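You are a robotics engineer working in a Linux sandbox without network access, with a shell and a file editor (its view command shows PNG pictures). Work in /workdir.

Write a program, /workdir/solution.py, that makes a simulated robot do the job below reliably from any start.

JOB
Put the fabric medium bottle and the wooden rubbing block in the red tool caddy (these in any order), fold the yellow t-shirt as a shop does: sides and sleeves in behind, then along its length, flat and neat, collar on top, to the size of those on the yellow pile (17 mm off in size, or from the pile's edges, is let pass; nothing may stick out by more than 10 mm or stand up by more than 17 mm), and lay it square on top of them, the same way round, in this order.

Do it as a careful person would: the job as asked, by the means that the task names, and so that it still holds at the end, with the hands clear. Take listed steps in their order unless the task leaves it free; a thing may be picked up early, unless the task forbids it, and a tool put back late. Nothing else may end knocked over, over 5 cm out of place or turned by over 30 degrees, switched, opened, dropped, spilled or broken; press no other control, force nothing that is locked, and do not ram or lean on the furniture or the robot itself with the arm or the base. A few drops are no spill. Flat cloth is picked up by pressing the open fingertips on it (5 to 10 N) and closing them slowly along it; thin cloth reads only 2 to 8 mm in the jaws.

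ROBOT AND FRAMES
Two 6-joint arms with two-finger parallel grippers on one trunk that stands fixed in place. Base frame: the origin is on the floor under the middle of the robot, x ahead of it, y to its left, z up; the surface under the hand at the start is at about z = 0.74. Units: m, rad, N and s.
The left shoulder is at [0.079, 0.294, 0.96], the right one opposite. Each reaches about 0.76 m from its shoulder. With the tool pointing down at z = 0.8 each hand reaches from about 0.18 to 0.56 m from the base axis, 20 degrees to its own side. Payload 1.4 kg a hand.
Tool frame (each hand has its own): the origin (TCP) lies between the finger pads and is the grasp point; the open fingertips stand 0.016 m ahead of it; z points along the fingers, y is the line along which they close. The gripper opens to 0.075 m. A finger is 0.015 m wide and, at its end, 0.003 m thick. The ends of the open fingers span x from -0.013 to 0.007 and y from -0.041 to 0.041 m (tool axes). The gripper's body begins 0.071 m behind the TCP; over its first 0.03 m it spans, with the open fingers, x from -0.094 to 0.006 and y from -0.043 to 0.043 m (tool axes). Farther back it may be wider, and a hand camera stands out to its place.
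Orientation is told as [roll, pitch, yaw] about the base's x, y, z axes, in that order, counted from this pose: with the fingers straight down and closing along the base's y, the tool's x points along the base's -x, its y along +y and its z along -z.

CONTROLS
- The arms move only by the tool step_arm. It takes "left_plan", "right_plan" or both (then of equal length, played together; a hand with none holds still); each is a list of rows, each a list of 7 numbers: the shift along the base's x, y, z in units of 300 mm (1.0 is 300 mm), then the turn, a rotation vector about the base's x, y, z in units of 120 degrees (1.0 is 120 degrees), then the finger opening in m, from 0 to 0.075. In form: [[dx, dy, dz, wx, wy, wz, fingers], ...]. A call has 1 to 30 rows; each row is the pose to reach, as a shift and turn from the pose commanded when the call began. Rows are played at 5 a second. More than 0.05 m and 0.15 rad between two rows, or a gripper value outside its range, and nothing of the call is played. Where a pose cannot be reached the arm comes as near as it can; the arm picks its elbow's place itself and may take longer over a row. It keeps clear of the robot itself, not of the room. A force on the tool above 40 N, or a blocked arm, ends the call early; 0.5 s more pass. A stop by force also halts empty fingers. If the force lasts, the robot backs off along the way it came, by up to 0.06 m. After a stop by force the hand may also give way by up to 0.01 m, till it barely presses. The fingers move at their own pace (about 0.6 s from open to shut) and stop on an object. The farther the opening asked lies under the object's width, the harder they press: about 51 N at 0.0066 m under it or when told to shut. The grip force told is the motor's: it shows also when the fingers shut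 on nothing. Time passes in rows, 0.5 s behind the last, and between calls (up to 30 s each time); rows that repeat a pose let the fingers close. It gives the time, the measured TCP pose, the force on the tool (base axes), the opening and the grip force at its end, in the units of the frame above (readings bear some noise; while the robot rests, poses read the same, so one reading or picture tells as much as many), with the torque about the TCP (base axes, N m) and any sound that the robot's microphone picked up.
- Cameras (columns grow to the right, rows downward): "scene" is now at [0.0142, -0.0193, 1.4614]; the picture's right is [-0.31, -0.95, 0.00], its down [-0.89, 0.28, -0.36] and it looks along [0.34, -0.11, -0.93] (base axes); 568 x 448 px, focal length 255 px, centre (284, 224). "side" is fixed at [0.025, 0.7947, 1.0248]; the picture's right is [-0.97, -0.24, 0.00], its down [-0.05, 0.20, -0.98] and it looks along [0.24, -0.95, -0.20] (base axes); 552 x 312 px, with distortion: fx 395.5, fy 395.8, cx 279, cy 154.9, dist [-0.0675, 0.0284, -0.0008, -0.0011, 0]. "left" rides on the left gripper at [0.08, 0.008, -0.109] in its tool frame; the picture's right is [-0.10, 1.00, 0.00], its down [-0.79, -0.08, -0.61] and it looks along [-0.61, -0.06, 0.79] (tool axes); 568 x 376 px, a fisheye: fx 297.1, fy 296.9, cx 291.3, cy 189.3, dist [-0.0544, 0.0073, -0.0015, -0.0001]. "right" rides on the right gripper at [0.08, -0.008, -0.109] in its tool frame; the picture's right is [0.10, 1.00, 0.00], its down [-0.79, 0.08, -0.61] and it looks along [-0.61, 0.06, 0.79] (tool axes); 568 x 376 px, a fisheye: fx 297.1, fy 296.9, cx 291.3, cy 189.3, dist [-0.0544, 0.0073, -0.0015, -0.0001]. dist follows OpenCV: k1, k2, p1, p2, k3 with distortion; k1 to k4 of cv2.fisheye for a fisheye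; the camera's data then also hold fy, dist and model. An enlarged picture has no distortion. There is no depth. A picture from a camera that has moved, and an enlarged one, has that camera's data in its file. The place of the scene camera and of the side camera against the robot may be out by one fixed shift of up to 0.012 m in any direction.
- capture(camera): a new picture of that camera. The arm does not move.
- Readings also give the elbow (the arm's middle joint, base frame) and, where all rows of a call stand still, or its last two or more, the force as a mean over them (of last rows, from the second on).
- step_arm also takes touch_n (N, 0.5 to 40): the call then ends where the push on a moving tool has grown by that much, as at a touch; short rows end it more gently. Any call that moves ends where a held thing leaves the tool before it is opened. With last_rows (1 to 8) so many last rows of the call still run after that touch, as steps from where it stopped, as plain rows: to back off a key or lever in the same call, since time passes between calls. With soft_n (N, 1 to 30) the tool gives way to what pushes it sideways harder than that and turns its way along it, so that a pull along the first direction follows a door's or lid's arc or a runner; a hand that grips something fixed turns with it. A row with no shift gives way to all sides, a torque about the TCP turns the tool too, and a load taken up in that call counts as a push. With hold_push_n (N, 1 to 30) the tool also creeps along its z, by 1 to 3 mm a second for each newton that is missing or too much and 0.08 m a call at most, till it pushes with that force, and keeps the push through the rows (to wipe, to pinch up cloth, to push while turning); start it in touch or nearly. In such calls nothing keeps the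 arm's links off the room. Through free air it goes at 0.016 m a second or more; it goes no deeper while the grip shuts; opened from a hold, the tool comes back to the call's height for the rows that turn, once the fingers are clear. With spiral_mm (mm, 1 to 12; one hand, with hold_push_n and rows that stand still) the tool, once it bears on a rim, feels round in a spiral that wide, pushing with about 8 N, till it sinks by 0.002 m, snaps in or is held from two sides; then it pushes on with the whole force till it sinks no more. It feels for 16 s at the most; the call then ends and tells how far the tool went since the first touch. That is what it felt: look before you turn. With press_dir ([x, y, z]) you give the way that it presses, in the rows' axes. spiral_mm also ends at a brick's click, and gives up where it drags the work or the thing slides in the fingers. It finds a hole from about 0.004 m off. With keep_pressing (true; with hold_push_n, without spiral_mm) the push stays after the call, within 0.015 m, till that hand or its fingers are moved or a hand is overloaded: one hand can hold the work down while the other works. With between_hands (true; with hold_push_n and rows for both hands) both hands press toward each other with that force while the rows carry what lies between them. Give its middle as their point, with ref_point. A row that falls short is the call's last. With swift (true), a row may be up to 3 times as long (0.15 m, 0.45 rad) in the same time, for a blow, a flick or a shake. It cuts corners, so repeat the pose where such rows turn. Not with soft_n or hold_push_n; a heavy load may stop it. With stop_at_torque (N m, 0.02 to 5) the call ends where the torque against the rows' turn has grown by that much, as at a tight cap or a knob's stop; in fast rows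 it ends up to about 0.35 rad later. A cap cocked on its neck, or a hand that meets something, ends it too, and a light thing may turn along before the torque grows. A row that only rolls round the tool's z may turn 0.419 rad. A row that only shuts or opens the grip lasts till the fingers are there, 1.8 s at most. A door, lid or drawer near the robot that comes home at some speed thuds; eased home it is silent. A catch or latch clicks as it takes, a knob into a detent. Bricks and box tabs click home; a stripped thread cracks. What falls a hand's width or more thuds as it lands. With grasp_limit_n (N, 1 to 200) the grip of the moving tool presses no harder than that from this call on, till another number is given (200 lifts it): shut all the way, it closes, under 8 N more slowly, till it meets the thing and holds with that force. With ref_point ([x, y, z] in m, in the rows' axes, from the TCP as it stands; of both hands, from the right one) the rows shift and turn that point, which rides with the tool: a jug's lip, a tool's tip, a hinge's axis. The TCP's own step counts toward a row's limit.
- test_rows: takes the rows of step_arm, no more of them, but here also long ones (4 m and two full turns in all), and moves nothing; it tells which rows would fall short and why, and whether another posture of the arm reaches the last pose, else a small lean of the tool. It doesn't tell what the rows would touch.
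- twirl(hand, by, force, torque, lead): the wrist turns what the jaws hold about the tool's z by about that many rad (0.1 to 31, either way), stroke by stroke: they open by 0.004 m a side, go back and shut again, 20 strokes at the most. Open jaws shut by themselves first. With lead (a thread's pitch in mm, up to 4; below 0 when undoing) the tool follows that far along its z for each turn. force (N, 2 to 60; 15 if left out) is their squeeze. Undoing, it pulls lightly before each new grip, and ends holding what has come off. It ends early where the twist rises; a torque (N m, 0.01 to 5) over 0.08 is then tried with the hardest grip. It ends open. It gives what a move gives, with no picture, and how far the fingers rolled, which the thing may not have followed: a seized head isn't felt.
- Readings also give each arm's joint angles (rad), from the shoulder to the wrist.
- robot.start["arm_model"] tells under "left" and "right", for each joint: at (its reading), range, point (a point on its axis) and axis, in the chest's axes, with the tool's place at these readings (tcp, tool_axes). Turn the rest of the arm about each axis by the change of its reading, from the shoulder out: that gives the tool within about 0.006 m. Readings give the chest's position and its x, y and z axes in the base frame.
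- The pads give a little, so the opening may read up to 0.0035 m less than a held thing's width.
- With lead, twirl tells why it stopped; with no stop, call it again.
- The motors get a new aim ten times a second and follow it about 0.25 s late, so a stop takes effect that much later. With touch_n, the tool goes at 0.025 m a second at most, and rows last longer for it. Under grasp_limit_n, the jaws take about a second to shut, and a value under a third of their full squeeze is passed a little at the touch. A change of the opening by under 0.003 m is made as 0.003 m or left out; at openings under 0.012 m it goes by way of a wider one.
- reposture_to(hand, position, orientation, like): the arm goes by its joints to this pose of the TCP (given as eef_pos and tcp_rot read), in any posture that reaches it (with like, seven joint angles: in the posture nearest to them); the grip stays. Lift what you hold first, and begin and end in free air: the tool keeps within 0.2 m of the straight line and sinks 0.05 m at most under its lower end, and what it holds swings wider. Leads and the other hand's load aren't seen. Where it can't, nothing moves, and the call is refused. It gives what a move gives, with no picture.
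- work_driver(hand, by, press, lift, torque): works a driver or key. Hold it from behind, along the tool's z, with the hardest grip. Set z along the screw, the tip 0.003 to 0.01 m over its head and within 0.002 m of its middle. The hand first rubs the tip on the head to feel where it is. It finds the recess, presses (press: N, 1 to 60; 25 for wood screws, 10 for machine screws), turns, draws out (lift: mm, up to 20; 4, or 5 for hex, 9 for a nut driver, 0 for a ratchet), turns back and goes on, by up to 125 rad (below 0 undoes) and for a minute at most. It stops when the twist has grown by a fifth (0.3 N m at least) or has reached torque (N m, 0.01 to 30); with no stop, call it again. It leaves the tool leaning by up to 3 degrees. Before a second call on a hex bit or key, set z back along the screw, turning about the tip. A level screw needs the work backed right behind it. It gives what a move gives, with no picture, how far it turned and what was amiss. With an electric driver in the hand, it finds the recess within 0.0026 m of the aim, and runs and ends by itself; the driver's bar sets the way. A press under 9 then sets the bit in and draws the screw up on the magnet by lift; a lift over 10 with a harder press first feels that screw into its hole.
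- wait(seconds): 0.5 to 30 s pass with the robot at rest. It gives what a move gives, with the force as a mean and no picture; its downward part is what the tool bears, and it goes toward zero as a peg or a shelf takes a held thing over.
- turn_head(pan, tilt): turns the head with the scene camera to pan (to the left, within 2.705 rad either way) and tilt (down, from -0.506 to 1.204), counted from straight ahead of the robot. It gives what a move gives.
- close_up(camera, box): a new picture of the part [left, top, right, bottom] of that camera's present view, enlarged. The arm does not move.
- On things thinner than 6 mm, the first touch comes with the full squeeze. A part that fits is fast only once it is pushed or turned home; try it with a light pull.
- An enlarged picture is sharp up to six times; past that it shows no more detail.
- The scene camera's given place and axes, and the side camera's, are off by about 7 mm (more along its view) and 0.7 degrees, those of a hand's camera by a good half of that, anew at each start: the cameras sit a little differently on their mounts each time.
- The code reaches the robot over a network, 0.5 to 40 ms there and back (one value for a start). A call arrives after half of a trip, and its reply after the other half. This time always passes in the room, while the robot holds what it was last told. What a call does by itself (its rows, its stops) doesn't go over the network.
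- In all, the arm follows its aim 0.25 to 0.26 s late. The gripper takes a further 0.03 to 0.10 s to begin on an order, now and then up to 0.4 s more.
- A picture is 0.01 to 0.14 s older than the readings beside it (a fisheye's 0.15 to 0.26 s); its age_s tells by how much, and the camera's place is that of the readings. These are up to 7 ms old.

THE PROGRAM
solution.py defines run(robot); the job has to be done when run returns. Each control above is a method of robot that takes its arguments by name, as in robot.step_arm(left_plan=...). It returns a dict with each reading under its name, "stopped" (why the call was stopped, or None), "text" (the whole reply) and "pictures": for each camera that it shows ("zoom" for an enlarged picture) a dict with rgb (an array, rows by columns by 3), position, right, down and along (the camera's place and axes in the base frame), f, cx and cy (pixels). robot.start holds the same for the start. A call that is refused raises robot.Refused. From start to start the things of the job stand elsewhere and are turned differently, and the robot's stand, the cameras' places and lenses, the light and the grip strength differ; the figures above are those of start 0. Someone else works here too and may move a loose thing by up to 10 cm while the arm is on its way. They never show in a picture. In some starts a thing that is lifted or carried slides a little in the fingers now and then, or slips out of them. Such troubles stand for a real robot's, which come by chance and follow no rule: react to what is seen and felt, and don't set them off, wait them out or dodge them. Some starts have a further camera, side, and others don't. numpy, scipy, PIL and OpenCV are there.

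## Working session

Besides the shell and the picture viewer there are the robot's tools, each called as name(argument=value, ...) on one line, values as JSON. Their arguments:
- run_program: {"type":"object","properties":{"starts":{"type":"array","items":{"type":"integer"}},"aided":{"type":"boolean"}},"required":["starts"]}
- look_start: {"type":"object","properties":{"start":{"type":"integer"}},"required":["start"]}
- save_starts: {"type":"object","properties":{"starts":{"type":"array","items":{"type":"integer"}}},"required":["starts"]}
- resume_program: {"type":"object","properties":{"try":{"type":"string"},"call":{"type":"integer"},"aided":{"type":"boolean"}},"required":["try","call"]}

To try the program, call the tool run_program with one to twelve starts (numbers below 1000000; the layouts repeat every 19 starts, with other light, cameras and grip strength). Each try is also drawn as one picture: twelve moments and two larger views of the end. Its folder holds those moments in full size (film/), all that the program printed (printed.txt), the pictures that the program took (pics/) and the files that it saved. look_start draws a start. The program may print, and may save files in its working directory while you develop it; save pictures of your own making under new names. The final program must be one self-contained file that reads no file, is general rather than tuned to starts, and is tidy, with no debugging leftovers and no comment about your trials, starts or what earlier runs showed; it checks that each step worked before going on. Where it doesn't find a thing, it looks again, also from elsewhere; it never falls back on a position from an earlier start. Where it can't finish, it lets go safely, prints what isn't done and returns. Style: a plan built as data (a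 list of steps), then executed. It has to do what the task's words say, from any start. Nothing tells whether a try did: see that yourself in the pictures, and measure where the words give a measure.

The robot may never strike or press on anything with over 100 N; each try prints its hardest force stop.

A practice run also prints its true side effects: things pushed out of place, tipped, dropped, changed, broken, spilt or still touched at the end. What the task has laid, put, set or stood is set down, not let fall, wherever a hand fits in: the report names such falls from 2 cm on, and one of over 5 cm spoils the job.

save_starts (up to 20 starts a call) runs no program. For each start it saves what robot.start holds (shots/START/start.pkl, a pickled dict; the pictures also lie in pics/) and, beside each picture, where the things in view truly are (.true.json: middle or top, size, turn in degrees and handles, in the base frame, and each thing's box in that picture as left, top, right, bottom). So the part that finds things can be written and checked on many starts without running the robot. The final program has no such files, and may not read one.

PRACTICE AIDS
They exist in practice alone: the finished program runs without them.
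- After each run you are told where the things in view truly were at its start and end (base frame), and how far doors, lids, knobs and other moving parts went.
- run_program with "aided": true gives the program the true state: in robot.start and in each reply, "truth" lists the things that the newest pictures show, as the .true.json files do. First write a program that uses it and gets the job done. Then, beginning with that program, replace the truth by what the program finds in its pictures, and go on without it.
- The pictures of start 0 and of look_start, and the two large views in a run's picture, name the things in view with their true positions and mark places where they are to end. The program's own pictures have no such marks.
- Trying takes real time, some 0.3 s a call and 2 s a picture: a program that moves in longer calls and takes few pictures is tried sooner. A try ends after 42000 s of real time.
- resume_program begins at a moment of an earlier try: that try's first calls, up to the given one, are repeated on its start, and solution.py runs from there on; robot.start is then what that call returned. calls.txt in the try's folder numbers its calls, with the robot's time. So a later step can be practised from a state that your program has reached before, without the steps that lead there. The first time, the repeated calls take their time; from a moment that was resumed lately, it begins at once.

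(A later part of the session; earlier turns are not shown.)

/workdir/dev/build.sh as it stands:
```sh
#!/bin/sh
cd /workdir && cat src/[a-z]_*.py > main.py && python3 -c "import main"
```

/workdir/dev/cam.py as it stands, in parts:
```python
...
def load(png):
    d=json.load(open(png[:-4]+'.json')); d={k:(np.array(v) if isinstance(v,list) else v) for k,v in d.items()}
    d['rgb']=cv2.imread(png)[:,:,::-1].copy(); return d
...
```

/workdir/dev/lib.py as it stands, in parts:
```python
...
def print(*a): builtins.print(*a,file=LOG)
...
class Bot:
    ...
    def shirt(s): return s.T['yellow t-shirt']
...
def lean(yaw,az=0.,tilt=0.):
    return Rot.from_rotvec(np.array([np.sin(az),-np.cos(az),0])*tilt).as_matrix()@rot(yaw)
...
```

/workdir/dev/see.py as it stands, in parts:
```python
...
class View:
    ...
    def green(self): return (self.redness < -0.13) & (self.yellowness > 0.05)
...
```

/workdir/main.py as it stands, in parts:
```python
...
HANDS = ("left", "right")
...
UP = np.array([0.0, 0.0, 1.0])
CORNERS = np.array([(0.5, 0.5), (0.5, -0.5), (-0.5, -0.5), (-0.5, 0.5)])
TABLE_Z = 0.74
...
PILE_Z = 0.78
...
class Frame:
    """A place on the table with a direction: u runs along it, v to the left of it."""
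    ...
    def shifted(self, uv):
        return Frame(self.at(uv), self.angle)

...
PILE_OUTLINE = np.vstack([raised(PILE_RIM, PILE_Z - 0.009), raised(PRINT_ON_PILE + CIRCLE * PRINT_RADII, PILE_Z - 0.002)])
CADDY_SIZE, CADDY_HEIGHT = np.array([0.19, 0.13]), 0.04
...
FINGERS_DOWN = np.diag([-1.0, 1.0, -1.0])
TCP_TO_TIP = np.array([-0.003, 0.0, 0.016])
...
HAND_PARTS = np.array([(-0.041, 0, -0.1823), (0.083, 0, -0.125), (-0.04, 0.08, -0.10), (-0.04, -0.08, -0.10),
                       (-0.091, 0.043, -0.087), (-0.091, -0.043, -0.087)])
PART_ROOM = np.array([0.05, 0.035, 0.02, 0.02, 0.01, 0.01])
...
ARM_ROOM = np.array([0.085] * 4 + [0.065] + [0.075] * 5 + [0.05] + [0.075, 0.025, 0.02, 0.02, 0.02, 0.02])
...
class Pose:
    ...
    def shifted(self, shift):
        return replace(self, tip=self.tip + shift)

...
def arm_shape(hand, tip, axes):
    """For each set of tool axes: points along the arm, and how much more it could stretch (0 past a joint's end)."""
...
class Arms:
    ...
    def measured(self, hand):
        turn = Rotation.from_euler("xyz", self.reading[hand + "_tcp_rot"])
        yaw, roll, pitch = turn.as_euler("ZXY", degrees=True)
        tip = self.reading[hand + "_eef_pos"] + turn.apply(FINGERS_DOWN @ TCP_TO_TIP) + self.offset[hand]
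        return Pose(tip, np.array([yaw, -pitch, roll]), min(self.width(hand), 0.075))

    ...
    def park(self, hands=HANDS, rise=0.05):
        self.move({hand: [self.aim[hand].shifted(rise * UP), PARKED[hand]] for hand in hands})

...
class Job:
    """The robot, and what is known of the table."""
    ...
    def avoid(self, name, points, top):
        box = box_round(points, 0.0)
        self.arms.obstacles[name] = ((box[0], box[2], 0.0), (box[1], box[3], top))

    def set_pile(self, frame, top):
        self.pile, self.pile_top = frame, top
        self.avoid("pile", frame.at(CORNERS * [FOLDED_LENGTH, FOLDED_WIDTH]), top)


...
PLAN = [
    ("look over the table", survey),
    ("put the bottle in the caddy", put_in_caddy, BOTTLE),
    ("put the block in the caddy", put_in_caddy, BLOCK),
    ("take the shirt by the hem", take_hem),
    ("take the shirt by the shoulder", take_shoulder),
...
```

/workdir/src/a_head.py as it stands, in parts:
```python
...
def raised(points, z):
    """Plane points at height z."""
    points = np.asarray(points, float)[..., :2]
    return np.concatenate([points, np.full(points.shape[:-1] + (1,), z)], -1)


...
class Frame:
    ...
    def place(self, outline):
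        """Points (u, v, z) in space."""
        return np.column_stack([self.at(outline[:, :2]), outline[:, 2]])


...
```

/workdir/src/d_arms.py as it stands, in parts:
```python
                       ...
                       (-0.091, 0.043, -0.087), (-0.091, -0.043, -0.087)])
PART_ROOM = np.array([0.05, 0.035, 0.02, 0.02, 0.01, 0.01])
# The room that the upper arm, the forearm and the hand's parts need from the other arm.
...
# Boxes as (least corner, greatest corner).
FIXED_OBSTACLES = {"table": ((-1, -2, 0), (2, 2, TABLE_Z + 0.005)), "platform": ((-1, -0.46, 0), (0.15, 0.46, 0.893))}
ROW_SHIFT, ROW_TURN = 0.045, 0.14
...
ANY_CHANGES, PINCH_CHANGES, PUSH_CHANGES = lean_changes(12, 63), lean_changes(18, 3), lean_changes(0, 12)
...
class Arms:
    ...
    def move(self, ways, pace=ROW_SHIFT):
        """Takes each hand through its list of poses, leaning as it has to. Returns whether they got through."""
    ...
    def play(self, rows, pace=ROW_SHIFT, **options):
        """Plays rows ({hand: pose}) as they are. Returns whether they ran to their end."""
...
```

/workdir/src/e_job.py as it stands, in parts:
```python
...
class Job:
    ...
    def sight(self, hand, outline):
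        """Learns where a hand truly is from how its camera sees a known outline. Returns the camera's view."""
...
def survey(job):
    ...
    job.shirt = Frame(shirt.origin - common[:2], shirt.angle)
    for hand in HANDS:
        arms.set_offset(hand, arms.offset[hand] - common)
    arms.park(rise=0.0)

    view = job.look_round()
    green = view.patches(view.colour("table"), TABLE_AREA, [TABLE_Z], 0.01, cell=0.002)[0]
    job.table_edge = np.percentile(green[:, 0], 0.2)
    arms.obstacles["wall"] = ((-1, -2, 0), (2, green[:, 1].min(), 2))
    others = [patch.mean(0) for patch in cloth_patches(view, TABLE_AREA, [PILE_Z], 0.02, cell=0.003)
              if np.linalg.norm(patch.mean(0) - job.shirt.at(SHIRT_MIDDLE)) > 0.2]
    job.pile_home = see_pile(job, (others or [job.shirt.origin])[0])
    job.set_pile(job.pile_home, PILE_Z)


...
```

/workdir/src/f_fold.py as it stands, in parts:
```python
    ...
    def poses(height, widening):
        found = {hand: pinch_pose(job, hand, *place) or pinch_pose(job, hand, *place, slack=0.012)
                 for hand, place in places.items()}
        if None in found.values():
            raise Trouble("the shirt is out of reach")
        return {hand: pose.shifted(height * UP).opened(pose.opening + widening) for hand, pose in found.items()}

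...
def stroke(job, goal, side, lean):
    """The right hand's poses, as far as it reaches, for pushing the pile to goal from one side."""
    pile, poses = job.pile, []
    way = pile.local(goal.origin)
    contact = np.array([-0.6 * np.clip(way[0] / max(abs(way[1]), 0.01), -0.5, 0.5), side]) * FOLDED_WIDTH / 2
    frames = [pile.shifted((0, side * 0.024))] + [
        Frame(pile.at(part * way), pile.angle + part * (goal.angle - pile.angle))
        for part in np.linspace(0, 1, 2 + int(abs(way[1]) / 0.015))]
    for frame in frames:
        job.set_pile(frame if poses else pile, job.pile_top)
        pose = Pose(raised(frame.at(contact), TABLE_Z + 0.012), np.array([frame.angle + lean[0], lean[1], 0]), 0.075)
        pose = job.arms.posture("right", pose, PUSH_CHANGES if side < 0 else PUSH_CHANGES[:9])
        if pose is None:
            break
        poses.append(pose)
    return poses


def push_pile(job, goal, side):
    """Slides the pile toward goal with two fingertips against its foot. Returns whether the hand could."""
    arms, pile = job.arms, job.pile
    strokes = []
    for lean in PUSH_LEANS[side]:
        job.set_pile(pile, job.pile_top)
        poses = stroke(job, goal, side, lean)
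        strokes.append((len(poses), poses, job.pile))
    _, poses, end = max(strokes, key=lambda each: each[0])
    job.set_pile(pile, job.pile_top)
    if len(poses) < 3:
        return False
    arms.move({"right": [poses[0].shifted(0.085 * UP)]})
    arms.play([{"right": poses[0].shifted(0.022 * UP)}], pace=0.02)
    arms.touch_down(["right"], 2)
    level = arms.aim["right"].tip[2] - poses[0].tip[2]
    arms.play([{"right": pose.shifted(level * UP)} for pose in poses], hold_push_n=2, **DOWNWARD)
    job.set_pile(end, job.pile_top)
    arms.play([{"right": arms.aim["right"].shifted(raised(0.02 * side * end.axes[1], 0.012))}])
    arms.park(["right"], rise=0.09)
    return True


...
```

```bash
cd /workdir; cat > dev/dry.py <<'E'
"""kinematic dry run of the cloth steps with vision stubbed"""
import sys,pickle,time; sys.path[:0]=['/workdir/dev','/workdir']
import numpy as np, main as M
from main import *
np.set_printoptions(precision=3,suppress=True,linewidth=190)
LAY={0:(.193,-.14,.338,-.506,10),2:(.293,-.29,.425,-.682,3),3:(.193,-.19,.321,-.572,14),4:(.343,-.14,.444,-.469,-2),7:(.293,-.19,.44,-.583,-4),
 9:(.343,-.19,.50,-.606,2),10:(.243,-.19,.368,-.542,-5),17:(.193,-.24,.324,-.644,5),18:(.193,-.09,.404,-.485,-1),8:(.293,-.24,.407,-.636,6),99:(.293,-.29,.47,-.70,-12)}
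V='-v' in sys.argv
class Mock:
    class Refused(Exception): pass
    def __init__(s):
        s.start=pickle.load(open('/workdir/shots/0/start.pkl','rb')); s.st=dict(s.start,stopped=None,text=''); s.t=0; s.reset()
    def reset(s): s.stat=dict(slackL=9,slackR=9,gap=9,room=9); s.jump=0
    def pose(s,h):
        turn=Rotation.from_euler('xyz',s.st[h+'_tcp_rot']).as_matrix()@FINGERS_DOWN
        return np.array(s.st[h+'_eef_pos'])+turn@TCP_TO_TIP,turn
    def test_rows(s,**k): return {'every row is in reach':True}
    def step_arm(s,**kw):
        hs=[h for h in HANDS if h+'_plan' in kw]; base={h:(np.array(s.st[h+'_eef_pos']),Rotation.from_euler('xyz',s.st[h+'_tcp_rot'])) for h in hs}
        n=len(kw[hs[0]+'_plan'])
        for i in range(n):
            for h in hs:
                r=kw[h+'_plan'][i]; p=base[h][0]+np.array(r[:3])*.3; R=Rotation.from_rotvec(np.array(r[3:6])*np.radians(120))*base[h][1]
                if 'hold_push_n' not in kw: assert np.linalg.norm(p-s.st[h+'_eef_pos'])<.05,(h,i,np.linalg.norm(p-s.st[h+'_eef_pos']))
                s.st[h+'_eef_pos']=p; s.st[h+'_tcp_rot']=R.as_euler('xyz'); s.st[h+'_width']=max(r[6],.003)
                if 'hold_push_n' in kw: s.st[h+'_eef_pos']=p+(.7455-s.pose(h)[0][2])*UP
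            sh={h:arm_shape(h,s.pose(h)[0],s.pose(h)[1][None]) for h in HANDS}
            gap=(np.linalg.norm(sh['left'][0][0][:,None]-sh['right'][0][0],axis=2)-ARM_ROOM-ARM_ROOM[:,None]).min()
            room=min((np.linalg.norm((q:=sh[h][0][0][-len(HAND_PARTS):])-np.clip(q,lo,hi),axis=1)-PART_ROOM).min() for h in HANDS for nm,(lo,hi) in job.arms.obstacles.items() if nm!='pile')
            for k,v in dict(slackL=sh['left'][1][0],slackR=sh['right'][1][0],gap=gap,room=room).items(): s.stat[k]=min(s.stat[k],round(float(v),3))
            if V and (i%3==2 or i==n-1):
                job.arms.reading=s.st; print('   ',*[f"{h[0]} {job.arms.measured(h).tip} {job.arms.measured(h).lean.round()}" for h in hs],round(gap,3))
        if 'hold_push_n' in kw:
            for h in hs: s.st[h+'_eef_pos']=s.st[h+'_eef_pos']-.006*UP*0
        s.t+=n*.2+.5; return dict(s.st)
for k in [int(a) for a in sys.argv[1:] if a[0]!='-'] or LAY:
    x0,yc,px,py,pa=LAY[k]; m=Mock(); job=Job(m); job.arms.park(rise=0)
    job.shirt=Frame(np.array([x0,yc]),0.); job.table_edge=x0-.045; job.pile_home=Frame(np.array([px,py]),pa); job.set_pile(job.pile_home,PILE_Z)
    job.arms.obstacles['wall']=((-1,-2,0),(2,yc-.55,2)); job.avoid('caddy',np.array([x0+.155,yc+.385])+CORNERS*CADDY_SIZE,.78)
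    job.avoid('bottle',np.array([x0+.105,yc+.403])+CORNERS*.024,.844)
    job.sight=lambda *a:None
    M.locate_shirt=lambda job,g,o:(g,None); M.measure_strip=lambda job:(job.shirt.shifted((.45,0)),.184,None); M.see_pile=lambda job,near:job.pile
    M.see_print=lambda job,near,z:(job.pile,None)
    print('==',k,LAY[k])
    for name,action,*a in PLAN[3:]:
        m.reset(); t0=m.t; c0=time.process_time()
        if V: print(name)
        try: action(job,*a)
        except Trouble as e: print('  TROUBLE',name,e); break
        print(f'  {action.__name__:15s} t={m.t-t0:.0f} cpu={time.process_time()-c0:.1f}',m.stat,*([job.pile] if 'pile' in action.__name__ else [job.arms.aim[h].tip for h in HANDS]+[job.arms.aim[h].lean.round() for h in HANDS] if 'take' in action.__name__ else []))
E
python3 dev/dry.py 2>&1 | sed "s/np.float64//g; s/array//g; s/Frame//; s/'//g" | cut -c1-190
```

```text
== 0 (0.193, -0.14, 0.338, -0.506, 10)
  take_hem        t=9 cpu=0.1 {slackL: 0.075, slackR: 0.095, gap: 0.178, room: 0.003} [ 0.213 -0.048  0.755] [ 0.42 -0.42  1.28] [  0. -24. -19.] [-15.  80.   0.]
  take_shoulder   t=8 cpu=0.1 {slackL: 0.133, slackR: 0.022, gap: 0.024, room: 0.004} [ 0.213 -0.048  0.755] [ 0.585 -0.048  0.742] [  0. -24. -19.] [ 0. 27.  0.]
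  fold_sides      t=15 cpu=1.6 {slackL: 0.0, slackR: 0.019, gap: 0.002, room: 0.013}
  fetch_pile      t=15 cpu=0.2 {slackL: 0.166, slackR: 0.092, gap: 0.376, room: 0.001} (origin=([ 0.37 , -0.326]), angle=(8.0))
  fold_onto_pile  t=26 cpu=1.4 {slackL: 0.019, slackR: 0.0, gap: 0.001, room: 0.008} (origin=([ 0.37 , -0.326]), angle=(8.0))
  return_pile     t=17 cpu=0.3 {slackL: 0.166, slackR: 0.0, gap: 0.365, room: 0.057} (origin=([ 0.338, -0.506]), angle=(10.0))
== 2 (0.293, -0.29, 0.425, -0.682, 3)
  take_hem        t=9 cpu=0.2 {slackL: 0.02, slackR: 0.095, gap: 0.089, room: 0.0} [ 0.281 -0.184  0.756] [ 0.42 -0.42  1.28] [-12.  12. -25.] [-15.  80.   0.]
  take_shoulder   t=7 cpu=0.1 {slackL: 0.096, slackR: 0.024, gap: 0.024, room: 0.0} [ 0.281 -0.184  0.756] [ 0.653 -0.184  0.742] [-12.  12. -25.] [ 0. 31.  0.]
  fold_sides      t=16 cpu=1.6 {slackL: 0.0, slackR: 0.019, gap: -0.006, room: 0.0}
  TROUBLE draw the pile within reach of both hands the pile does not come within reach of both hands
== 3 (0.193, -0.19, 0.321, -0.572, 14)
  take_hem        t=9 cpu=0.1 {slackL: 0.036, slackR: 0.095, gap: 0.135, room: 0.003} [ 0.213 -0.098  0.755] [ 0.42 -0.42  1.28] [  0. -24. -19.] [-15.  80.   0.]
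  take_shoulder   t=8 cpu=0.1 {slackL: 0.097, slackR: 0.031, gap: 0.027, room: 0.004} [ 0.213 -0.098  0.755] [ 0.585 -0.098  0.741] [  0. -24. -19.] [ 0. 25.  0.]
  fold_sides      t=15 cpu=1.5 {slackL: 0.0, slackR: 0.019, gap: 0.002, room: 0.013}
  fetch_pile      t=16 cpu=0.3 {slackL: 0.166, slackR: 0.081, gap: 0.372, room: 0.0} (origin=([ 0.37 , -0.326]), angle=(8.0))
  fold_onto_pile  t=26 cpu=1.6 {slackL: 0.019, slackR: 0.0, gap: 0.001, room: 0.008} (origin=([ 0.37 , -0.326]), angle=(8.0))
  return_pile     t=29 cpu=0.5 {slackL: 0.166, slackR: 0.0, gap: 0.365, room: -0.002} (origin=([ 0.321, -0.572]), angle=(14.0))
== 4 (0.343, -0.14, 0.444, -0.469, -2)
  take_hem        t=10 cpu=0.6 {slackL: 0.037, slackR: 0.095, gap: 0.233, room: 0.0} [0.23  0.011 0.751] [ 0.42 -0.42  1.28] [  0. -16. -19.] [-15.  80.   0.]
  take_shoulder   t=8 cpu=0.1 {slackL: 0.184, slackR: 0.021, gap: 0.03, room: 0.0} [0.23  0.011 0.751] [0.602 0.011 0.743] [  0. -16. -19.] [ 0. 39.  0.]
  fold_sides      t=15 cpu=1.3 {slackL: 0.0, slackR: 0.019, gap: 0.003, room: 0.007}
  fetch_pile      t=15 cpu=0.2 {slackL: 0.162, slackR: 0.021, gap: 0.377, room: 0.002} (origin=([ 0.383, -0.312]), angle=(0.0))
  fold_onto_pile  t=25 cpu=1.6 {slackL: 0.019, slackR: 0.0, gap: 0.003, room: 0.028} (origin=([ 0.383, -0.312]), angle=(0.0))
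  return_pile     t=16 cpu=0.2 {slackL: 0.162, slackR: 0.063, gap: 0.355, room: 0.057} (origin=([ 0.444, -0.469]), angle=(-2.0))
== 7 (0.293, -0.19, 0.44, -0.583, -4)
  take_hem        t=9 cpu=0.2 {slackL: 0.031, slackR: 0.095, gap: 0.164, room: 0.005} [ 0.24  -0.066  0.751] [ 0.42 -0.42  1.28] [  0. -14. -16.] [-15.  80.   0.]
  take_shoulder   t=8 cpu=0.1 {slackL: 0.125, slackR: 0.023, gap: 0.029, room: 0.005} [ 0.24  -0.066  0.751] [ 0.612 -0.066  0.742] [  0. -14. -16.] [ 0. 31.  0.]
  fold_sides      t=14 cpu=1.4 {slackL: 0.0, slackR: 0.019, gap: 0.001, room: 0.012}
  TROUBLE draw the pile within reach of both hands the pile does not come within reach of both hands
== 9 (0.343, -0.19, 0.5, -0.606, 2)
  take_hem        t=10 cpu=0.5 {slackL: 0.022, slackR: 0.095, gap: 0.204, room: 0.001} [ 0.23  -0.039  0.753] [ 0.42 -0.42  1.28] [  0. -16. -13.] [-15.  80.   0.]
  take_shoulder   t=8 cpu=0.1 {slackL: 0.135, slackR: 0.025, gap: 0.025, room: 0.001} [ 0.23  -0.039  0.753] [ 0.602 -0.039  0.743] [  0. -16. -13.] [ 0. 31.  3.]
  fold_sides      t=15 cpu=1.6 {slackL: 0.0, slackR: 0.019, gap: 0.001, room: 0.01}
  TROUBLE draw the pile within reach of both hands the pile does not come within reach of both hands
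== 10 (0.243, -0.19, 0.368, -0.542, -5)
  take_hem        t=8 cpu=0.1 {slackL: 0.05, slackR: 0.095, gap: 0.14, room: 0.004} [ 0.254 -0.094  0.752] [ 0.42 -0.42  1.28] [  0.  -8. -13.] [-15.  80.   0.]
  take_shoulder   t=8 cpu=0.1 {slackL: 0.102, slackR: 0.022, gap: 0.026, room: 0.004} [ 0.254 -0.094  0.752] [ 0.626 -0.094  0.742] [  0.  -8. -13.] [ 0. 31.  0.]
  fold_sides      t=15 cpu=1.3 {slackL: 0.0, slackR: 0.019, gap: 0.0, room: 0.003}
  fetch_pile      t=16 cpu=0.2 {slackL: 0.163, slackR: 0.054, gap: 0.377, room: 0.001} (origin=([ 0.37 , -0.312]), angle=(0.0))
  fold_onto_pile  t=25 cpu=1.6 {slackL: 0.019, slackR: 0.0, gap: 0.003, room: 0.013} (origin=([ 0.37 , -0.312]), angle=(0.0))
  return_pile     t=17 cpu=0.3 {slackL: 0.163, slackR: 0.062, gap: 0.36, room: 0.057} (origin=([ 0.368, -0.542]), angle=(-5.0))
== 17 (0.193, -0.24, 0.324, -0.644, 5)
  take_hem        t=9 cpu=0.1 {slackL: 0.022, slackR: 0.095, gap: 0.104, room: 0.001} [ 0.213 -0.148  0.756] [ 0.42 -0.42  1.28] [  6. -24. -13.] [-15.  80.   0.]
  take_shoulder   t=7 cpu=0.1 {slackL: 0.056, slackR: 0.049, gap: 0.025, room: 0.001} [ 0.213 -0.148  0.756] [ 0.585 -0.148  0.741] [  6. -24. -13.] [ 0. 25.  0.]
  fold_sides      t=15 cpu=1.6 {slackL: 0.0, slackR: 0.019, gap: 0.004, room: 0.013}
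  TROUBLE draw the pile within reach of both hands the pile does not come within reach of both hands
== 18 (0.193, -0.09, 0.404, -0.485, -1)
  take_hem        t=8 cpu=0.1 {slackL: 0.112, slackR: 0.095, gap: 0.223, room: 0.003} [0.213 0.002 0.755] [ 0.42 -0.42  1.28] [  0. -24. -22.] [-15.  80.   0.]
  take_shoulder   t=8 cpu=0.1 {slackL: 0.172, slackR: 0.026, gap: 0.028, room: 0.003} [0.213 0.002 0.755] [0.585 0.002 0.744] [  0. -24. -22.] [ 0. 33.  3.]
  fold_sides      t=15 cpu=1.6 {slackL: 0.0, slackR: 0.019, gap: 0.002, room: 0.011}
  TROUBLE draw the pile within reach of both hands the pile does not come within reach of both hands
== 8 (0.293, -0.24, 0.407, -0.636, 6)
  take_hem        t=9 cpu=0.2 {slackL: 0.022, slackR: 0.095, gap: 0.133, room: 0.004} [ 0.267 -0.128  0.753] [ 0.42 -0.42  1.28] [  0.  -2. -16.] [-15.  80.   0.]
  take_shoulder   t=8 cpu=0.1 {slackL: 0.094, slackR: 0.022, gap: 0.029, room: 0.004} [ 0.267 -0.128  0.753] [ 0.639 -0.128  0.742] [  0.  -2. -16.] [ 0. 31.  0.]
  fold_sides      t=15 cpu=1.5 {slackL: 0.0, slackR: 0.019, gap: 0.001, room: 0.002}
  TROUBLE draw the pile within reach of both hands the pile does not come within reach of both hands
== 99 (0.293, -0.29, 0.47, -0.7, -12)
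  take_hem        t=9 cpu=0.2 {slackL: 0.02, slackR: 0.095, gap: 0.089, room: 0.0} [ 0.281 -0.184  0.756] [ 0.42 -0.42  1.28] [-12.  12. -25.] [-15.  80.   0.]
  take_shoulder   t=7 cpu=0.1 {slackL: 0.096, slackR: 0.024, gap: 0.024, room: 0.0} [ 0.281 -0.184  0.756] [ 0.653 -0.184  0.742] [-12.  12. -25.] [ 0. 31.  0.]
  fold_sides      t=16 cpu=1.9 {slackL: 0.0, slackR: 0.019, gap: -0.006, room: 0.0}
  TROUBLE draw the pile within reach of both hands the pile does not come within reach of both hands
```

```bash
cd /workdir; sed -i 's/for h in hs\],round(gap,3))/for h in hs],round(gap,3),[round(float(sh[h][1][0]),3) for h in hs])/; s/if V and (i%3==2 or i==n-1)/if V and (i%3==2 or i==n-1 or min(sh[h][1][0] for h in hs)<.005)/' dev/dry.py; python3 dev/dry.py 10 -v 2>&1 | sed "s/np.float64//g; s/array//g; s/Frame//; s/'//g; s/  */ /g" | awk '/^fold the sides/,/^draw/; /^fold the shirt/,/^slide/' | cut -c1-150
```

```text
fold the sides and sleeves in behind
 l [ 0.254 -0.085 0.827] [ -0. -8. -12.] r [ 0.627 -0.088 0.818] [-0. 33. 3.] 0.023 [0.091, 0.025]
 l [ 0.254 -0.059 0.896] [-2. -6. -9.] r [ 0.629 -0.07 0.889] [-2. 39. 3.] 0.004 [0.079, 0.021]
 l [ 0.254 -0.033 0.965] [ -3. -6. -12.] r [ 0.632 -0.051 0.961] [-3. 47. 6.] 0.006 [0.069, 0.021]
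 l [ 0.254 -0.016 1.012] [ -3. -4. -10.] r [ 0.633 -0.039 1.009] [-3. 53. 9.] 0.005 [0.0, 0.021]
 l [ 0.254 -0.007 1.035] [ -4. 0. -12.] r [ 0.634 -0.033 1.032] [-4. 57. 9.] 0.009 [0.0, 0.021]
 l [0.254 0.001 1.058] [ -4. 4. -14.] r [ 0.635 -0.027 1.056] [-4. 61. 9.] 0.008 [0.0, 0.019]
 l [0.254 0.01 1.081] [ -5. 4. -19.] r [ 0.636 -0.021 1.08 ] [-5. 63. 15.] 0.019 [0.0, 0.02]
 l [0.254 0.014 1.092] [ -5. 8. -18.] r [ 0.636 -0.018 1.092] [-2. 65. 14.] 0.023 [0.0, 0.019]
 l [0.254 0.019 1.104] [ -5. 12. -18.] r [ 0.637 -0.015 1.104] [ 1. 67. 12.] 0.028 [0.0, 0.02]
 l [0.254 0.019 1.104] [ -5. 12. -18.] r [ 0.637 -0.015 1.104] [ 1. 67. 12.] 0.028 [0.0, 0.02]
 l [0.254 0.019 1.104] [ -5. 12. -18.] r [ 0.637 -0.015 1.104] [ 1. 67. 12.] 0.028 [0.0, 0.02]
 l [0.254 0.019 1.104] [ -5. 12. -18.] r [ 0.637 -0.015 1.104] [ 1. 67. 12.] 0.028 [0.0, 0.02]
 l [ 0.252 -0.001 1.09 ] [ -5. 8. -18.] r [ 0.635 -0.035 1.09 ] [ 1. 63. 9.] 0.023 [0.0, 0.019]
 l [ 0.25 -0.021 1.075] [ -5. 6. -18.] r [ 0.633 -0.055 1.075] [-5. 59. 12.] 0.014 [0.0, 0.019]
 l [ 0.249 -0.041 1.061] [ -5. 6. -15.] r [ 0.631 -0.074 1.061] [-5. 53. 15.] 0.016 [0.0, 0.019]
 l [ 0.248 -0.049 1.053] [ -5. 4. -15.] r [ 0.631 -0.083 1.053] [-5. 53. 10.] 0.01 [0.0, 0.019]
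 l [ 0.247 -0.058 1.044] [ -5. 2. -15.] r [ 0.63 -0.091 1.044] [-5. 53. 6.] 0.005 [0.0, 0.021]
 l [ 0.246 -0.074 1.027] [ -5. 4. -12.] r [ 0.628 -0.108 1.027] [-5. 49. 6.] 0.009 [0.0, 0.021]
 l [ 0.245 -0.083 1.019] [ -5. 0. -13.] r [ 0.628 -0.116 1.019] [-5. 47. 6.] 0.009 [0.0, 0.02]
 l [ 0.244 -0.091 1.01 ] [ -5. -4. -15.] r [ 0.627 -0.125 1.01 ] [-5. 45. 6.] 0.007 [0.0, 0.02]
 l [ 0.241 -0.125 0.977] [ 1. -8. -15.] r [ 0.624 -0.158 0.977] [-5. 39. 6.] 0.006 [0.022, 0.023]
 l [ 0.238 -0.158 0.943] [ 1. -14. -21.] r [ 0.621 -0.191 0.943] [-5. 35. -0.] 0.002 [0.026, 0.024]
 l [ 0.237 -0.175 0.909] [ 1. -12. -18.] r [ 0.62 -0.208 0.909] [-5. 31. 0.] 0.001 [0.021, 0.026]
 l [ 0.241 -0.127 0.878] [ -5. -8. -12.] r [ 0.624 -0.161 0.878] [-5. 31. 0.] 0.006 [0.044, 0.021]
 l [ 0.245 -0.08 0.832] [-5. -6. -3.] r [ 0.628 -0.114 0.832] [-5. 33. 0.] 0.004 [0.068, 0.023]
 l [ 0.249 -0.032 0.788] [-5. -6. 0.] r [ 0.632 -0.066 0.788] [-5. 37. -0.] 0.008 [0.104, 0.022]
 l [0.252 0.001 0.761] [-5. -8. 0.] r [ 0.635 -0.033 0.761] [-5. 39. 6.] 0.018 [0.126, 0.026]
 l [0.253 0.009 0.761] [-5. -8. 0.] r [ 0.636 -0.025 0.761] [-5. 39. 6.] 0.018 [0.131, 0.021]
 l [0.254 0.021 0.851] [-5. -8. 0.] r [ 0.637 -0.013 0.851] [-5. 43. 9.] 0.015 [0.117, 0.022]
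 l [0.279 0.101 0.906] [-1. 6. 0.] r [ 0.593 -0.094 0.938] [-7. 47. 5.] 0.114 [0.161, 0.074]
 l [0.304 0.18 0.961] [ 3. 19. 0.] r [ 0.55 -0.176 1.025] [-9. 55. 4.] 0.205 [0.181, 0.122]
 l [0.33 0.26 1.016] [ 7. 33. 0.] r [ 0.507 -0.257 1.112] [-11. 64. 2.] 0.333 [0.183, 0.14]
 l [0.355 0.34 1.071] [11. 46. 0.] r [ 0.463 -0.339 1.199] [-13. 72. 1.] 0.423 [0.175, 0.128]
 l [0.38 0.42 1.126] [15. 60. -0.] r [ 0.42 -0.42 1.286] [-15. 80. 0.] 0.377 [0.163, 0.092]
 fold_sides t=15 cpu=1.5 {slackL: 0.0, slackR: 0.019, gap: 0.0, room: 0.003}
draw the pile within reach of both hands
fold the shirt along its length and lay it on the pile
 l [0.363 0.304 1.077] [-2. 54. -0.] r [ 0.396 -0.414 1.208] [ 2. 70. -0.] 0.398 [0.197, 0.12]
 l [0.346 0.188 1.027] [-19. 48. 0.] r [ 0.372 -0.408 1.131] [19. 61. -0.] 0.368 [0.216, 0.131]
 l [0.33 0.072 0.978] [-35. 41. 0.] r [ 0.349 -0.402 1.053] [35. 51. -0.] 0.277 [0.208, 0.14]
 l [ 0.313 -0.044 0.928] [-52. 35. 0.] r [ 0.325 -0.396 0.975] [52. 41. 0.] 0.183 [0.16, 0.163]
 l [ 0.296 -0.161 0.879] [-69. 29. 0.] r [ 0.301 -0.39 0.898] [69. 31. -0.] 0.09 [0.075, 0.203]
 l [ 0.285 -0.238 0.846] [-80. 29. 0.] r [ 0.285 -0.386 0.846] [80. 25. 0.] 0.012 [0.021, 0.236]
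 l [ 0.358 -0.143 0.83 ] [-82. 27. 0.] r [ 0.353 -0.291 0.83 ] [78. 25. -0.] 0.008 [0.058, 0.226]
 l [ 0.431 -0.049 0.814] [-84. 28. 0.] r [ 0.42 -0.196 0.814] [76. 25. 0.] 0.009 [0.075, 0.177]
 l [ 0.456 -0.017 0.809] [-85. 27. 0.] r [ 0.443 -0.164 0.809] [75. 25. -0.] 0.007 [0.071, 0.154]
 l [ 0.456 -0.017 0.774] [-85. 25. -0.] r [ 0.443 -0.164 0.774] [75. 25. -0.] 0.003 [0.072, 0.162]
 l [ 0.456 -0.017 0.744] [-85. 25. -0.] r [ 0.443 -0.164 0.748] [75. 25. -0.] 0.003 [0.076, 0.166]
 l [ 0.456 -0.017 0.744] [-85. 25. -0.] r [ 0.443 -0.164 0.748] [75. 25. -0.] 0.003 [0.076, 0.166]
 l [ 0.456 -0.017 0.744] [-85. 25. -0.] r [ 0.443 -0.164 0.748] [75. 25. -0.] 0.003 [0.076, 0.166]
 l [ 0.456 -0.017 0.744] [-85. 25. -0.] r [ 0.443 -0.164 0.748] [75. 25. -0.] 0.003 [0.076, 0.166]
 l [ 0.456 -0.017 0.747] [-85. 25. -0.] r [ 0.443 -0.164 0.747] [75. 25. -0.] 0.003 [0.076, 0.166]
 l [ 0.456 -0.017 0.82 ] [-85. 27. 0.] r [ 0.443 -0.164 0.82 ] [75. 25. -0.] 0.007 [0.069, 0.15]
 l [ 0.456 -0.017 0.893] [-85. 27. 0.] r [ 0.443 -0.164 0.893] [75. 25. -0.] 0.007 [0.046, 0.121]
 l [ 0.456 -0.017 0.966] [-85. 27. 3.] r [ 0.443 -0.164 0.966] [75. 25. -0.] 0.007 [0.022, 0.082]
 l [ 0.456 -0.017 1.015] [-85. 29. 9.] r [ 0.443 -0.164 1.015] [75. 25. -0.] 0.012 [0.019, 0.051]
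 l [ 0.469 -0.076 1.012] [-84. 38. 13.] r [ 0.459 -0.226 1.015] [76. 25. 0.] 0.034 [0.022, 0.042]
 l [ 0.473 -0.096 1.011] [-83. 40. 15.] r [ 0.465 -0.246 1.014] [77. 25. 0.] 0.039 [0.021, 0.0]
 l [ 0.482 -0.136 1.011] [-82. 47. 16.] r [ 0.476 -0.287 1.013] [78. 25. -3.] 0.052 [0.022, 0.0]
 l [ 0.495 -0.195 1.011] [-75. 56. 20.] r [ 0.492 -0.348 1.012] [79. 25. -9.] 0.06 [0.021, 0.035]
 l [ 0.504 -0.235 1.011] [-74. 67. 15.] r [ 0.504 -0.389 1.011] [ 80. 25. -12.] 0.083 [0.021, 0.0]
 l [ 0.504 -0.235 1.011] [-74. 67. 15.] r [ 0.504 -0.389 1.011] [ 80. 25. -12.] 0.083 [0.021, 0.0]
 l [ 0.504 -0.235 1.011] [-74. 67. 15.] r [ 0.504 -0.389 1.011] [ 80. 25. -12.] 0.083 [0.021, 0.0]
 l [ 0.504 -0.235 1.011] [-74. 67. 15.] r [ 0.504 -0.389 1.011] [ 80. 25. -12.] 0.083 [0.021, 0.0]
 l [ 0.489 -0.235 0.997] [-74. 61. 18.] r [ 0.489 -0.389 0.997] [80. 25. -9.] 0.072 [0.02, 0.0]
 l [ 0.474 -0.235 0.983] [-80. 59. 15.] r [ 0.474 -0.389 0.983] [80. 25. -6.] 0.078 [0.02, 0.0]
 l [ 0.459 -0.235 0.969] [-80. 55. 15.] r [ 0.459 -0.389 0.969] [80. 25. -3.] 0.072 [0.021, 0.0]
 l [ 0.444 -0.235 0.956] [-80. 51. 15.] r [ 0.444 -0.389 0.956] [80. 25. 0.] 0.067 [0.021, 0.059]
 l [ 0.399 -0.235 0.914] [-80. 43. 9.] r [ 0.399 -0.389 0.914] [80. 25. 0.] 0.048 [0.02, 0.116]
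 l [ 0.354 -0.235 0.873] [-80. 37. 3.] r [ 0.354 -0.389 0.873] [80. 25. 0.] 0.034 [0.023, 0.171]
 l [ 0.309 -0.235 0.831] [-80. 29. 3.] r [ 0.309 -0.389 0.831] [80. 25. 0.] 0.017 [0.021, 0.224]
 l [ 0.269 -0.235 0.808] [-80. 25. 0.] r [ 0.269 -0.389 0.808] [80. 25. 0.] 0.009 [0.021, 0.263]
 l [ 0.261 -0.235 0.808] [-80. 25. 0.] r [ 0.261 -0.389 0.808] [80. 25. 0.] 0.009 [0.024, 0.0]
 l [ 0.249 -0.235 0.898] [-80. 29. 0.] r [ 0.249 -0.389 0.898] [80. 23. 3.] 0.015 [0.02, 0.221]
 l [ 0.266 -0.153 0.926] [-68. 29. 0.] r [ 0.271 -0.393 0.947] [68. 32. 0.] 0.077 [0.074, 0.186]
 l [ 0.29 -0.03 0.969] [-50. 36. 0.] r [ 0.303 -0.399 1.019] [50. 42. 0.] 0.181 [0.156, 0.0]
 l [0.298 0.011 0.983] [-44. 38. 0.] r [ 0.313 -0.401 1.044] [44. 46. -0.] 0.216 [0.175, 0.0]
 l [0.315 0.093 1.012] [-32. 42. 0.] r [ 0.335 -0.404 1.092] [33. 53. 0.] 0.284 [0.198, 0.118]
 l [0.339 0.215 1.055] [-15. 49. 0.] r [ 0.367 -0.41 1.165] [15. 63. -0.] 0.383 [0.203, 0.116]
 l [0.364 0.338 1.097] [ 3. 56. 0.] r [ 0.399 -0.416 1.238] [-3. 73. 0.] 0.382 [0.183, 0.108]
 l [0.38 0.42 1.126] [15. 60. -0.] r [ 0.42 -0.42 1.286] [-15. 80. 0.] 0.377 [0.163, 0.092]
 fold_onto_pile t=25 cpu=1.7 {slackL: 0.019, slackR: 0.0, gap: 0.003, room: 0.013} (origin=([ 0.37 , -0.312]), angle=(0.0))
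slide the pile back to its place
```

```bash
cd /workdir; python3 - <<'E'
s=open('src/d_arms.py').read()
s=s.replace("PART_ROOM = np.array([0.05, 0.035, 0.02, 0.02, 0.01, 0.01])","PART_ROOM = np.array([0.05, 0.028, 0.02, 0.02, 0.008, 0.008])")
s=s.replace("(2, 2, TABLE_Z + 0.005)), \"platform\": ((-1, -0.46, 0), (0.15, 0.46, 0.893))","(2, 2, TABLE_Z + 0.008)), \"platform\": ((-1, -0.46, 0), (0.16, 0.46, 0.9))")
open('src/d_arms.py','w').write(s)
s=open('src/e_job.py').read()
s=s.replace("(2, green[:, 1].min(), 2)","(2, green[:, 1].min() - 0.012, 2)")
open('src/e_job.py','w').write(s)
s=open('src/f_fold.py').read()
s=s.replace("PUSH_CHANGES if side < 0 else PUSH_CHANGES[:9])","PUSH_CHANGES if side < 0 else PUSH_CHANGES[:9], slack=0.016)")
s=s.replace('''    arms.move({"right": [poses[0].shifted(0.085 * UP)]})
    arms.play([{"right": poses[0].shifted(0.022 * UP)}], pace=0.02)
''','''    arms.move({"right": [poses[0].shifted(raised((0, 0.03), 0.075))]})
    job.sight("right", pile.place(PILE_OUTLINE)) if side < 0 else None
    arms.move({"right": [poses[0].shifted(0.05 * UP)]}, pace=0.015)
    arms.play([{"right": poses[0].shifted(0.022 * UP)}], pace=0.015)
''')
open('src/f_fold.py','w').write(s)
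E
sed -i "s/(2,yc-.55,2)/(2,yc-.562,2)/" dev/dry.py; sh dev/build.sh; python3 dev/dry.py 2>&1 | sed "s/np.float64//g; s/array//g; s/Frame//; s/'//g" | grep -v "take_\|fold_" | cut -c1-190; python3 dev/dry.py 2 9 18 -v 2>&1 | sed "s/np.float64//g; s/array//g; s/Frame//; s/'//g; s/  */ /g" | awk '/^draw/,/^fold the shirt/' | cut -c1-150 | grep -v " 1\.[0-9]*\] " | uniq
```

```text
== 0 (0.193, -0.14, 0.338, -0.506, 10)
  fetch_pile      t=16 cpu=0.2 {slackL: 0.166, slackR: 0.092, gap: 0.377, room: 0.0} (origin=([ 0.37 , -0.326]), angle=(8.0))
  return_pile     t=18 cpu=0.2 {slackL: 0.166, slackR: 0.0, gap: 0.342, room: 0.056} (origin=([ 0.338, -0.506]), angle=(10.0))
== 2 (0.293, -0.29, 0.425, -0.682, 3)
  fetch_pile      t=18 cpu=0.3 {slackL: 0.167, slackR: 0.015, gap: 0.377, room: 0.008} (origin=([ 0.37 , -0.322]), angle=(3.0))
  return_pile     t=33 cpu=0.5 {slackL: 0.167, slackR: 0.0, gap: 0.336, room: 0.002} (origin=([ 0.425, -0.682]), angle=(3.0))
== 3 (0.193, -0.19, 0.321, -0.572, 14)
  fetch_pile      t=17 cpu=0.2 {slackL: 0.166, slackR: 0.07, gap: 0.374, room: 0.0} (origin=([ 0.37 , -0.326]), angle=(8.0))
  return_pile     t=31 cpu=0.4 {slackL: 0.166, slackR: 0.0, gap: 0.342, room: 0.002} (origin=([ 0.321, -0.572]), angle=(14.0))
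== 4 (0.343, -0.14, 0.444, -0.469, -2)
  fetch_pile      t=16 cpu=0.3 {slackL: 0.162, slackR: 0.013, gap: 0.377, room: 0.016} (origin=([ 0.383, -0.312]), angle=(0.0))
  return_pile     t=17 cpu=0.3 {slackL: 0.162, slackR: 0.063, gap: 0.332, room: 0.056} (origin=([ 0.444, -0.469]), angle=(-2.0))
== 7 (0.293, -0.19, 0.44, -0.583, -4)
  fetch_pile      t=17 cpu=0.3 {slackL: 0.162, slackR: 0.017, gap: 0.377, room: 0.002} (origin=([ 0.37 , -0.311]), angle=(0.0))
  return_pile     t=19 cpu=0.3 {slackL: 0.162, slackR: 0.0, gap: 0.328, room: 0.056} (origin=([ 0.44 , -0.583]), angle=(-4.0))
== 9 (0.343, -0.19, 0.5, -0.606, 2)
  TROUBLE draw the pile within reach of both hands the pile does not come within reach of both hands
== 10 (0.243, -0.19, 0.368, -0.542, -5)
  fetch_pile      t=17 cpu=0.3 {slackL: 0.163, slackR: 0.046, gap: 0.377, room: 0.001} (origin=([ 0.37 , -0.312]), angle=(0.0))
  return_pile     t=18 cpu=0.3 {slackL: 0.163, slackR: 0.062, gap: 0.337, room: 0.056} (origin=([ 0.368, -0.542]), angle=(-5.0))
== 17 (0.193, -0.24, 0.324, -0.644, 5)
  fetch_pile      t=18 cpu=0.3 {slackL: 0.166, slackR: 0.024, gap: 0.372, room: 0.0} (origin=([ 0.37 , -0.321]), angle=(5.0))
  return_pile     t=32 cpu=0.5 {slackL: 0.166, slackR: 0.0, gap: 0.341, room: 0.002} (origin=([ 0.324, -0.644]), angle=(5.0))
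== 18 (0.193, -0.09, 0.404, -0.485, -1)
  fetch_pile      t=16 cpu=0.3 {slackL: 0.166, slackR: 0.081, gap: 0.376, room: 0.002} (origin=([ 0.37 , -0.312]), angle=(0.0))
  return_pile     t=17 cpu=0.3 {slackL: 0.166, slackR: 0.067, gap: 0.33, room: 0.056} (origin=([ 0.404, -0.485]), angle=(-1.0))
== 8 (0.293, -0.24, 0.407, -0.636, 6)
  fetch_pile      t=18 cpu=0.3 {slackL: 0.164, slackR: 0.017, gap: 0.377, room: 0.002} (origin=([ 0.37 , -0.322]), angle=(6.0))
  return_pile     t=32 cpu=0.4 {slackL: 0.164, slackR: 0.0, gap: 0.333, room: 0.002} (origin=([ 0.407, -0.636]), angle=(6.0))
== 99 (0.293, -0.29, 0.47, -0.7, -12)
  TROUBLE draw the pile within reach of both hands the pile does not come within reach of both hands
draw the pile within reach of both hands
 r [ 0.431 -0.661 0.972] [-65. 45. 8.] 0.447 [0.11]
 r [ 0.435 -0.741 0.868] [-81. 34. 11.] 0.467 [0.053]
 r [ 0.437 -0.768 0.833] [-87. 30. 12.] 0.475 [0.029]
 r [ 0.437 -0.798 0.808] [-87. 32. 15.] 0.479 [0.025]
 r [ 0.437 -0.798 0.78 ] [-87. 30. 12.] 0.481 [0.015]
 r [ 0.437 -0.798 0.748] [-87. 30. 12.] 0.482 [0.017]
 r [ 0.433 -0.759 0.748] [-87. 22. 12.] 0.48 [0.021]
 r [ 0.426 -0.716 0.748] [-87. 14. 9.] 0.479 [0.022]
 r [ 0.42 -0.673 0.748] [-87. 6. 6.] 0.478 [0.023]
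 r [ 0.413 -0.629 0.748] [-87. -0. 0.] 0.476 [0.021]
 r [ 0.407 -0.586 0.748] [-87. -0. 0.] 0.47 [0.056]
 r [ 0.4 -0.543 0.748] [-87. -0. 0.] 0.464 [0.09]
 r [ 0.393 -0.5 0.748] [-87. -0. 0.] 0.458 [0.121]
 r [ 0.387 -0.456 0.748] [-87. -0. 0.] 0.452 [0.15]
 r [ 0.38 -0.413 0.748] [-87. -0. 0.] 0.446 [0.176]
 r [ 0.381 -0.433 0.76 ] [-87. -0. 0.] 0.448 [0.165]
 r [ 0.384 -0.432 0.881] [-82. 6. 0.] 0.439 [0.134]
 r [ 0.392 -0.429 0.975] [-66. 23. 0.] 0.425 [0.118]
 fetch_pile t=18 cpu=0.4 {slackL: 0.167, slackR: 0.015, gap: 0.377, room: 0.008} (origin=([ 0.37 , -0.322]), angle=(3.0))
fold the shirt along its length and lay it on the pile
draw the pile within reach of both hands
 TROUBLE draw the pile within reach of both hands the pile does not come within reach of both hands
== 18 (0.193, -0.09, 0.404, -0.485, -1)
take the shirt by the hem
 l [0.303 0.227 0.974] [ 8. 21. 0.] 0.409 [0.19]
 l [0.264 0.131 0.901] [5. 2. 0.] 0.326 [0.182]
 l [0.226 0.034 0.827] [ 1. -18. 0.] 0.248 [0.136]
 l [0.213 0.002 0.803] [ -0. -24. 0.] 0.223 [0.112]
 l [0.213 0.002 0.768] [ -0. -24. 0.] 0.23 [0.116]
 l [0.213 0.002 0.746] [ -0. -24. 0.] 0.237 [0.117]
 l [0.213 0.002 0.747] [ -0. -24. 0.] 0.237 [0.117]
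 l [0.213 0.002 0.761] [ -0. -24. -22.] 0.269 [0.172]
take the shirt by the shoulder
 r [ 0.519 -0.167 0.994] [-6. 52. 2.] 0.125 [0.145]
 r [ 0.552 -0.082 0.898] [-3. 42. 2.] 0.062 [0.098]
 r [0.585 0.002 0.803] [-0. 35. 3.] 0.035 [0.028]
 r [0.585 0.002 0.768] [-0. 33. 3.] 0.031 [0.026]
 r [0.585 0.002 0.746] [-0. 33. 3.] 0.028 [0.027]
 r [0.585 0.002 0.75 ] [-0. 33. 3.] 0.028 [0.027]
 take_shoulder t=8 cpu=0.1 {slackL: 0.172, slackR: 0.026, gap: 0.028, room: 0.0} [0.213 0.002 0.755] [0.585 0.002 0.744] [ 0. -24. -22.] [ 0. 33. 3.]
fold the sides and sleeves in behind
 l [0.216 0.003 0.83 ] [ -0. -24. -20.] r [0.589 0.001 0.819] [-0. 35. 3.] 0.028 [0.156, 0.023]
 l [0.226 0.007 0.898] [ -2. -24. -15.] r [ 0.601 -0.003 0.891] [-2. 39. 8.] 0.016 [0.115, 0.024]
 l [0.235 0.011 0.967] [ -3. -20. -13.] r [ 0.613 -0.007 0.962] [-3. 47. 10.] 0.007 [0.081, 0.024]
 l [0.238 0.012 0.99 ] [ -3. -18. -14.] r [ 0.617 -0.008 0.985] [-3. 49. 13.] 0.013 [0.0, 0.024]
 l [ 0.252 -0.001 1.09 ] [ 1. -6. -27.] r [ 0.635 -0.035 1.09 ] [ 1. 63. 9.] 0.025 [0.0, 0.02]
 l [ 0.244 -0.091 1.01 ] [ 1. -12. -18.] r [ 0.627 -0.125 1.01 ] [-5. 45. 6.] 0.015 [0.0, 0.02]
 l [ 0.243 -0.108 0.993] [ 1. -16. -18.] r [ 0.626 -0.141 0.993] [-5. 43. 3.] 0.008 [0.0, 0.023]
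 l [ 0.241 -0.125 0.977] [ 1. -10. -15.] r [ 0.624 -0.158 0.977] [-5. 39. 3.] 0.003 [0.02, 0.02]
 l [ 0.237 -0.175 0.926] [ 1. -14. -21.] r [ 0.62 -0.208 0.926] [-5. 33. 0.] 0.004 [0.023, 0.028]
 l [ 0.238 -0.159 0.909] [ 1. -18. -18.] r [ 0.621 -0.192 0.909] [-5. 33. 0.] 0.015 [0.021, 0.03]
 l [ 0.243 -0.112 0.863] [ 1. -24. -12.] r [ 0.625 -0.145 0.863] [-5. 33. 0.] 0.004 [0.034, 0.029]
 l [ 0.245 -0.08 0.832] [ -5. -20. -12.] r [ 0.628 -0.114 0.832] [-5. 33. 0.] 0.005 [0.059, 0.023]
 l [ 0.249 -0.032 0.788] [ -5. -18. -9.] r [ 0.632 -0.066 0.788] [-5. 37. 0.] 0.007 [0.096, 0.022]
 l [0.252 0.001 0.761] [ -5. -20. -6.] r [ 0.635 -0.033 0.761] [-5. 39. 6.] 0.005 [0.105, 0.026]
 l [0.253 0.009 0.761] [ -5. -20. -6.] r [ 0.636 -0.025 0.761] [-5. 39. 6.] 0.006 [0.11, 0.021]
 l [0.254 0.021 0.851] [ -5. -18. -6.] r [ 0.637 -0.013 0.851] [-5. 43. 9.] 0.007 [0.106, 0.023]
 l [0.279 0.101 0.906] [-1. -4. -5.] r [ 0.593 -0.094 0.938] [-7. 47. 5.] 0.109 [0.148, 0.075]
 fold_sides t=15 cpu=1.7 {slackL: 0.0, slackR: 0.019, gap: 0.002, room: 0.006}
draw the pile within reach of both hands
 r [ 0.417 -0.496 1.06 ] [-53. 54. 0.] 0.404 [0.155]
 r [ 0.415 -0.533 0.946] [-72. 41. 0.] 0.434 [0.147]
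 r [ 0.414 -0.571 0.833] [-91. 28. -0.] 0.45 [0.119]
 r [ 0.414 -0.601 0.808] [-91. 28. -0.] 0.455 [0.111]
 r [ 0.414 -0.601 0.78 ] [-91. 28. -0.] 0.456 [0.117]
 r [ 0.414 -0.601 0.75 ] [-91. 28. -0.] 0.458 [0.121]
 r [ 0.414 -0.577 0.75 ] [-91. 16. -0.] 0.46 [0.103]
 r [ 0.406 -0.534 0.75 ] [-91. -0. -0.] 0.463 [0.093]
 r [ 0.398 -0.491 0.75 ] [-91. -0. -0.] 0.457 [0.125]
 r [ 0.39 -0.447 0.75 ] [-90. -0. -0.] 0.451 [0.154]
 r [ 0.382 -0.404 0.75 ] [-90. -0. -0.] 0.445 [0.181]
 r [ 0.382 -0.424 0.762] [-90. -0. -0.] 0.447 [0.17]
 r [ 0.385 -0.424 0.883] [-85. 6. -0.] 0.438 [0.138]
 r [ 0.393 -0.423 0.976] [-69. 23. -0.] 0.425 [0.118]
 fetch_pile t=16 cpu=0.3 {slackL: 0.166, slackR: 0.081, gap: 0.376, room: 0.002} (origin=([ 0.37 , -0.312]), angle=(0.0))
fold the shirt along its length and lay it on the pile
```

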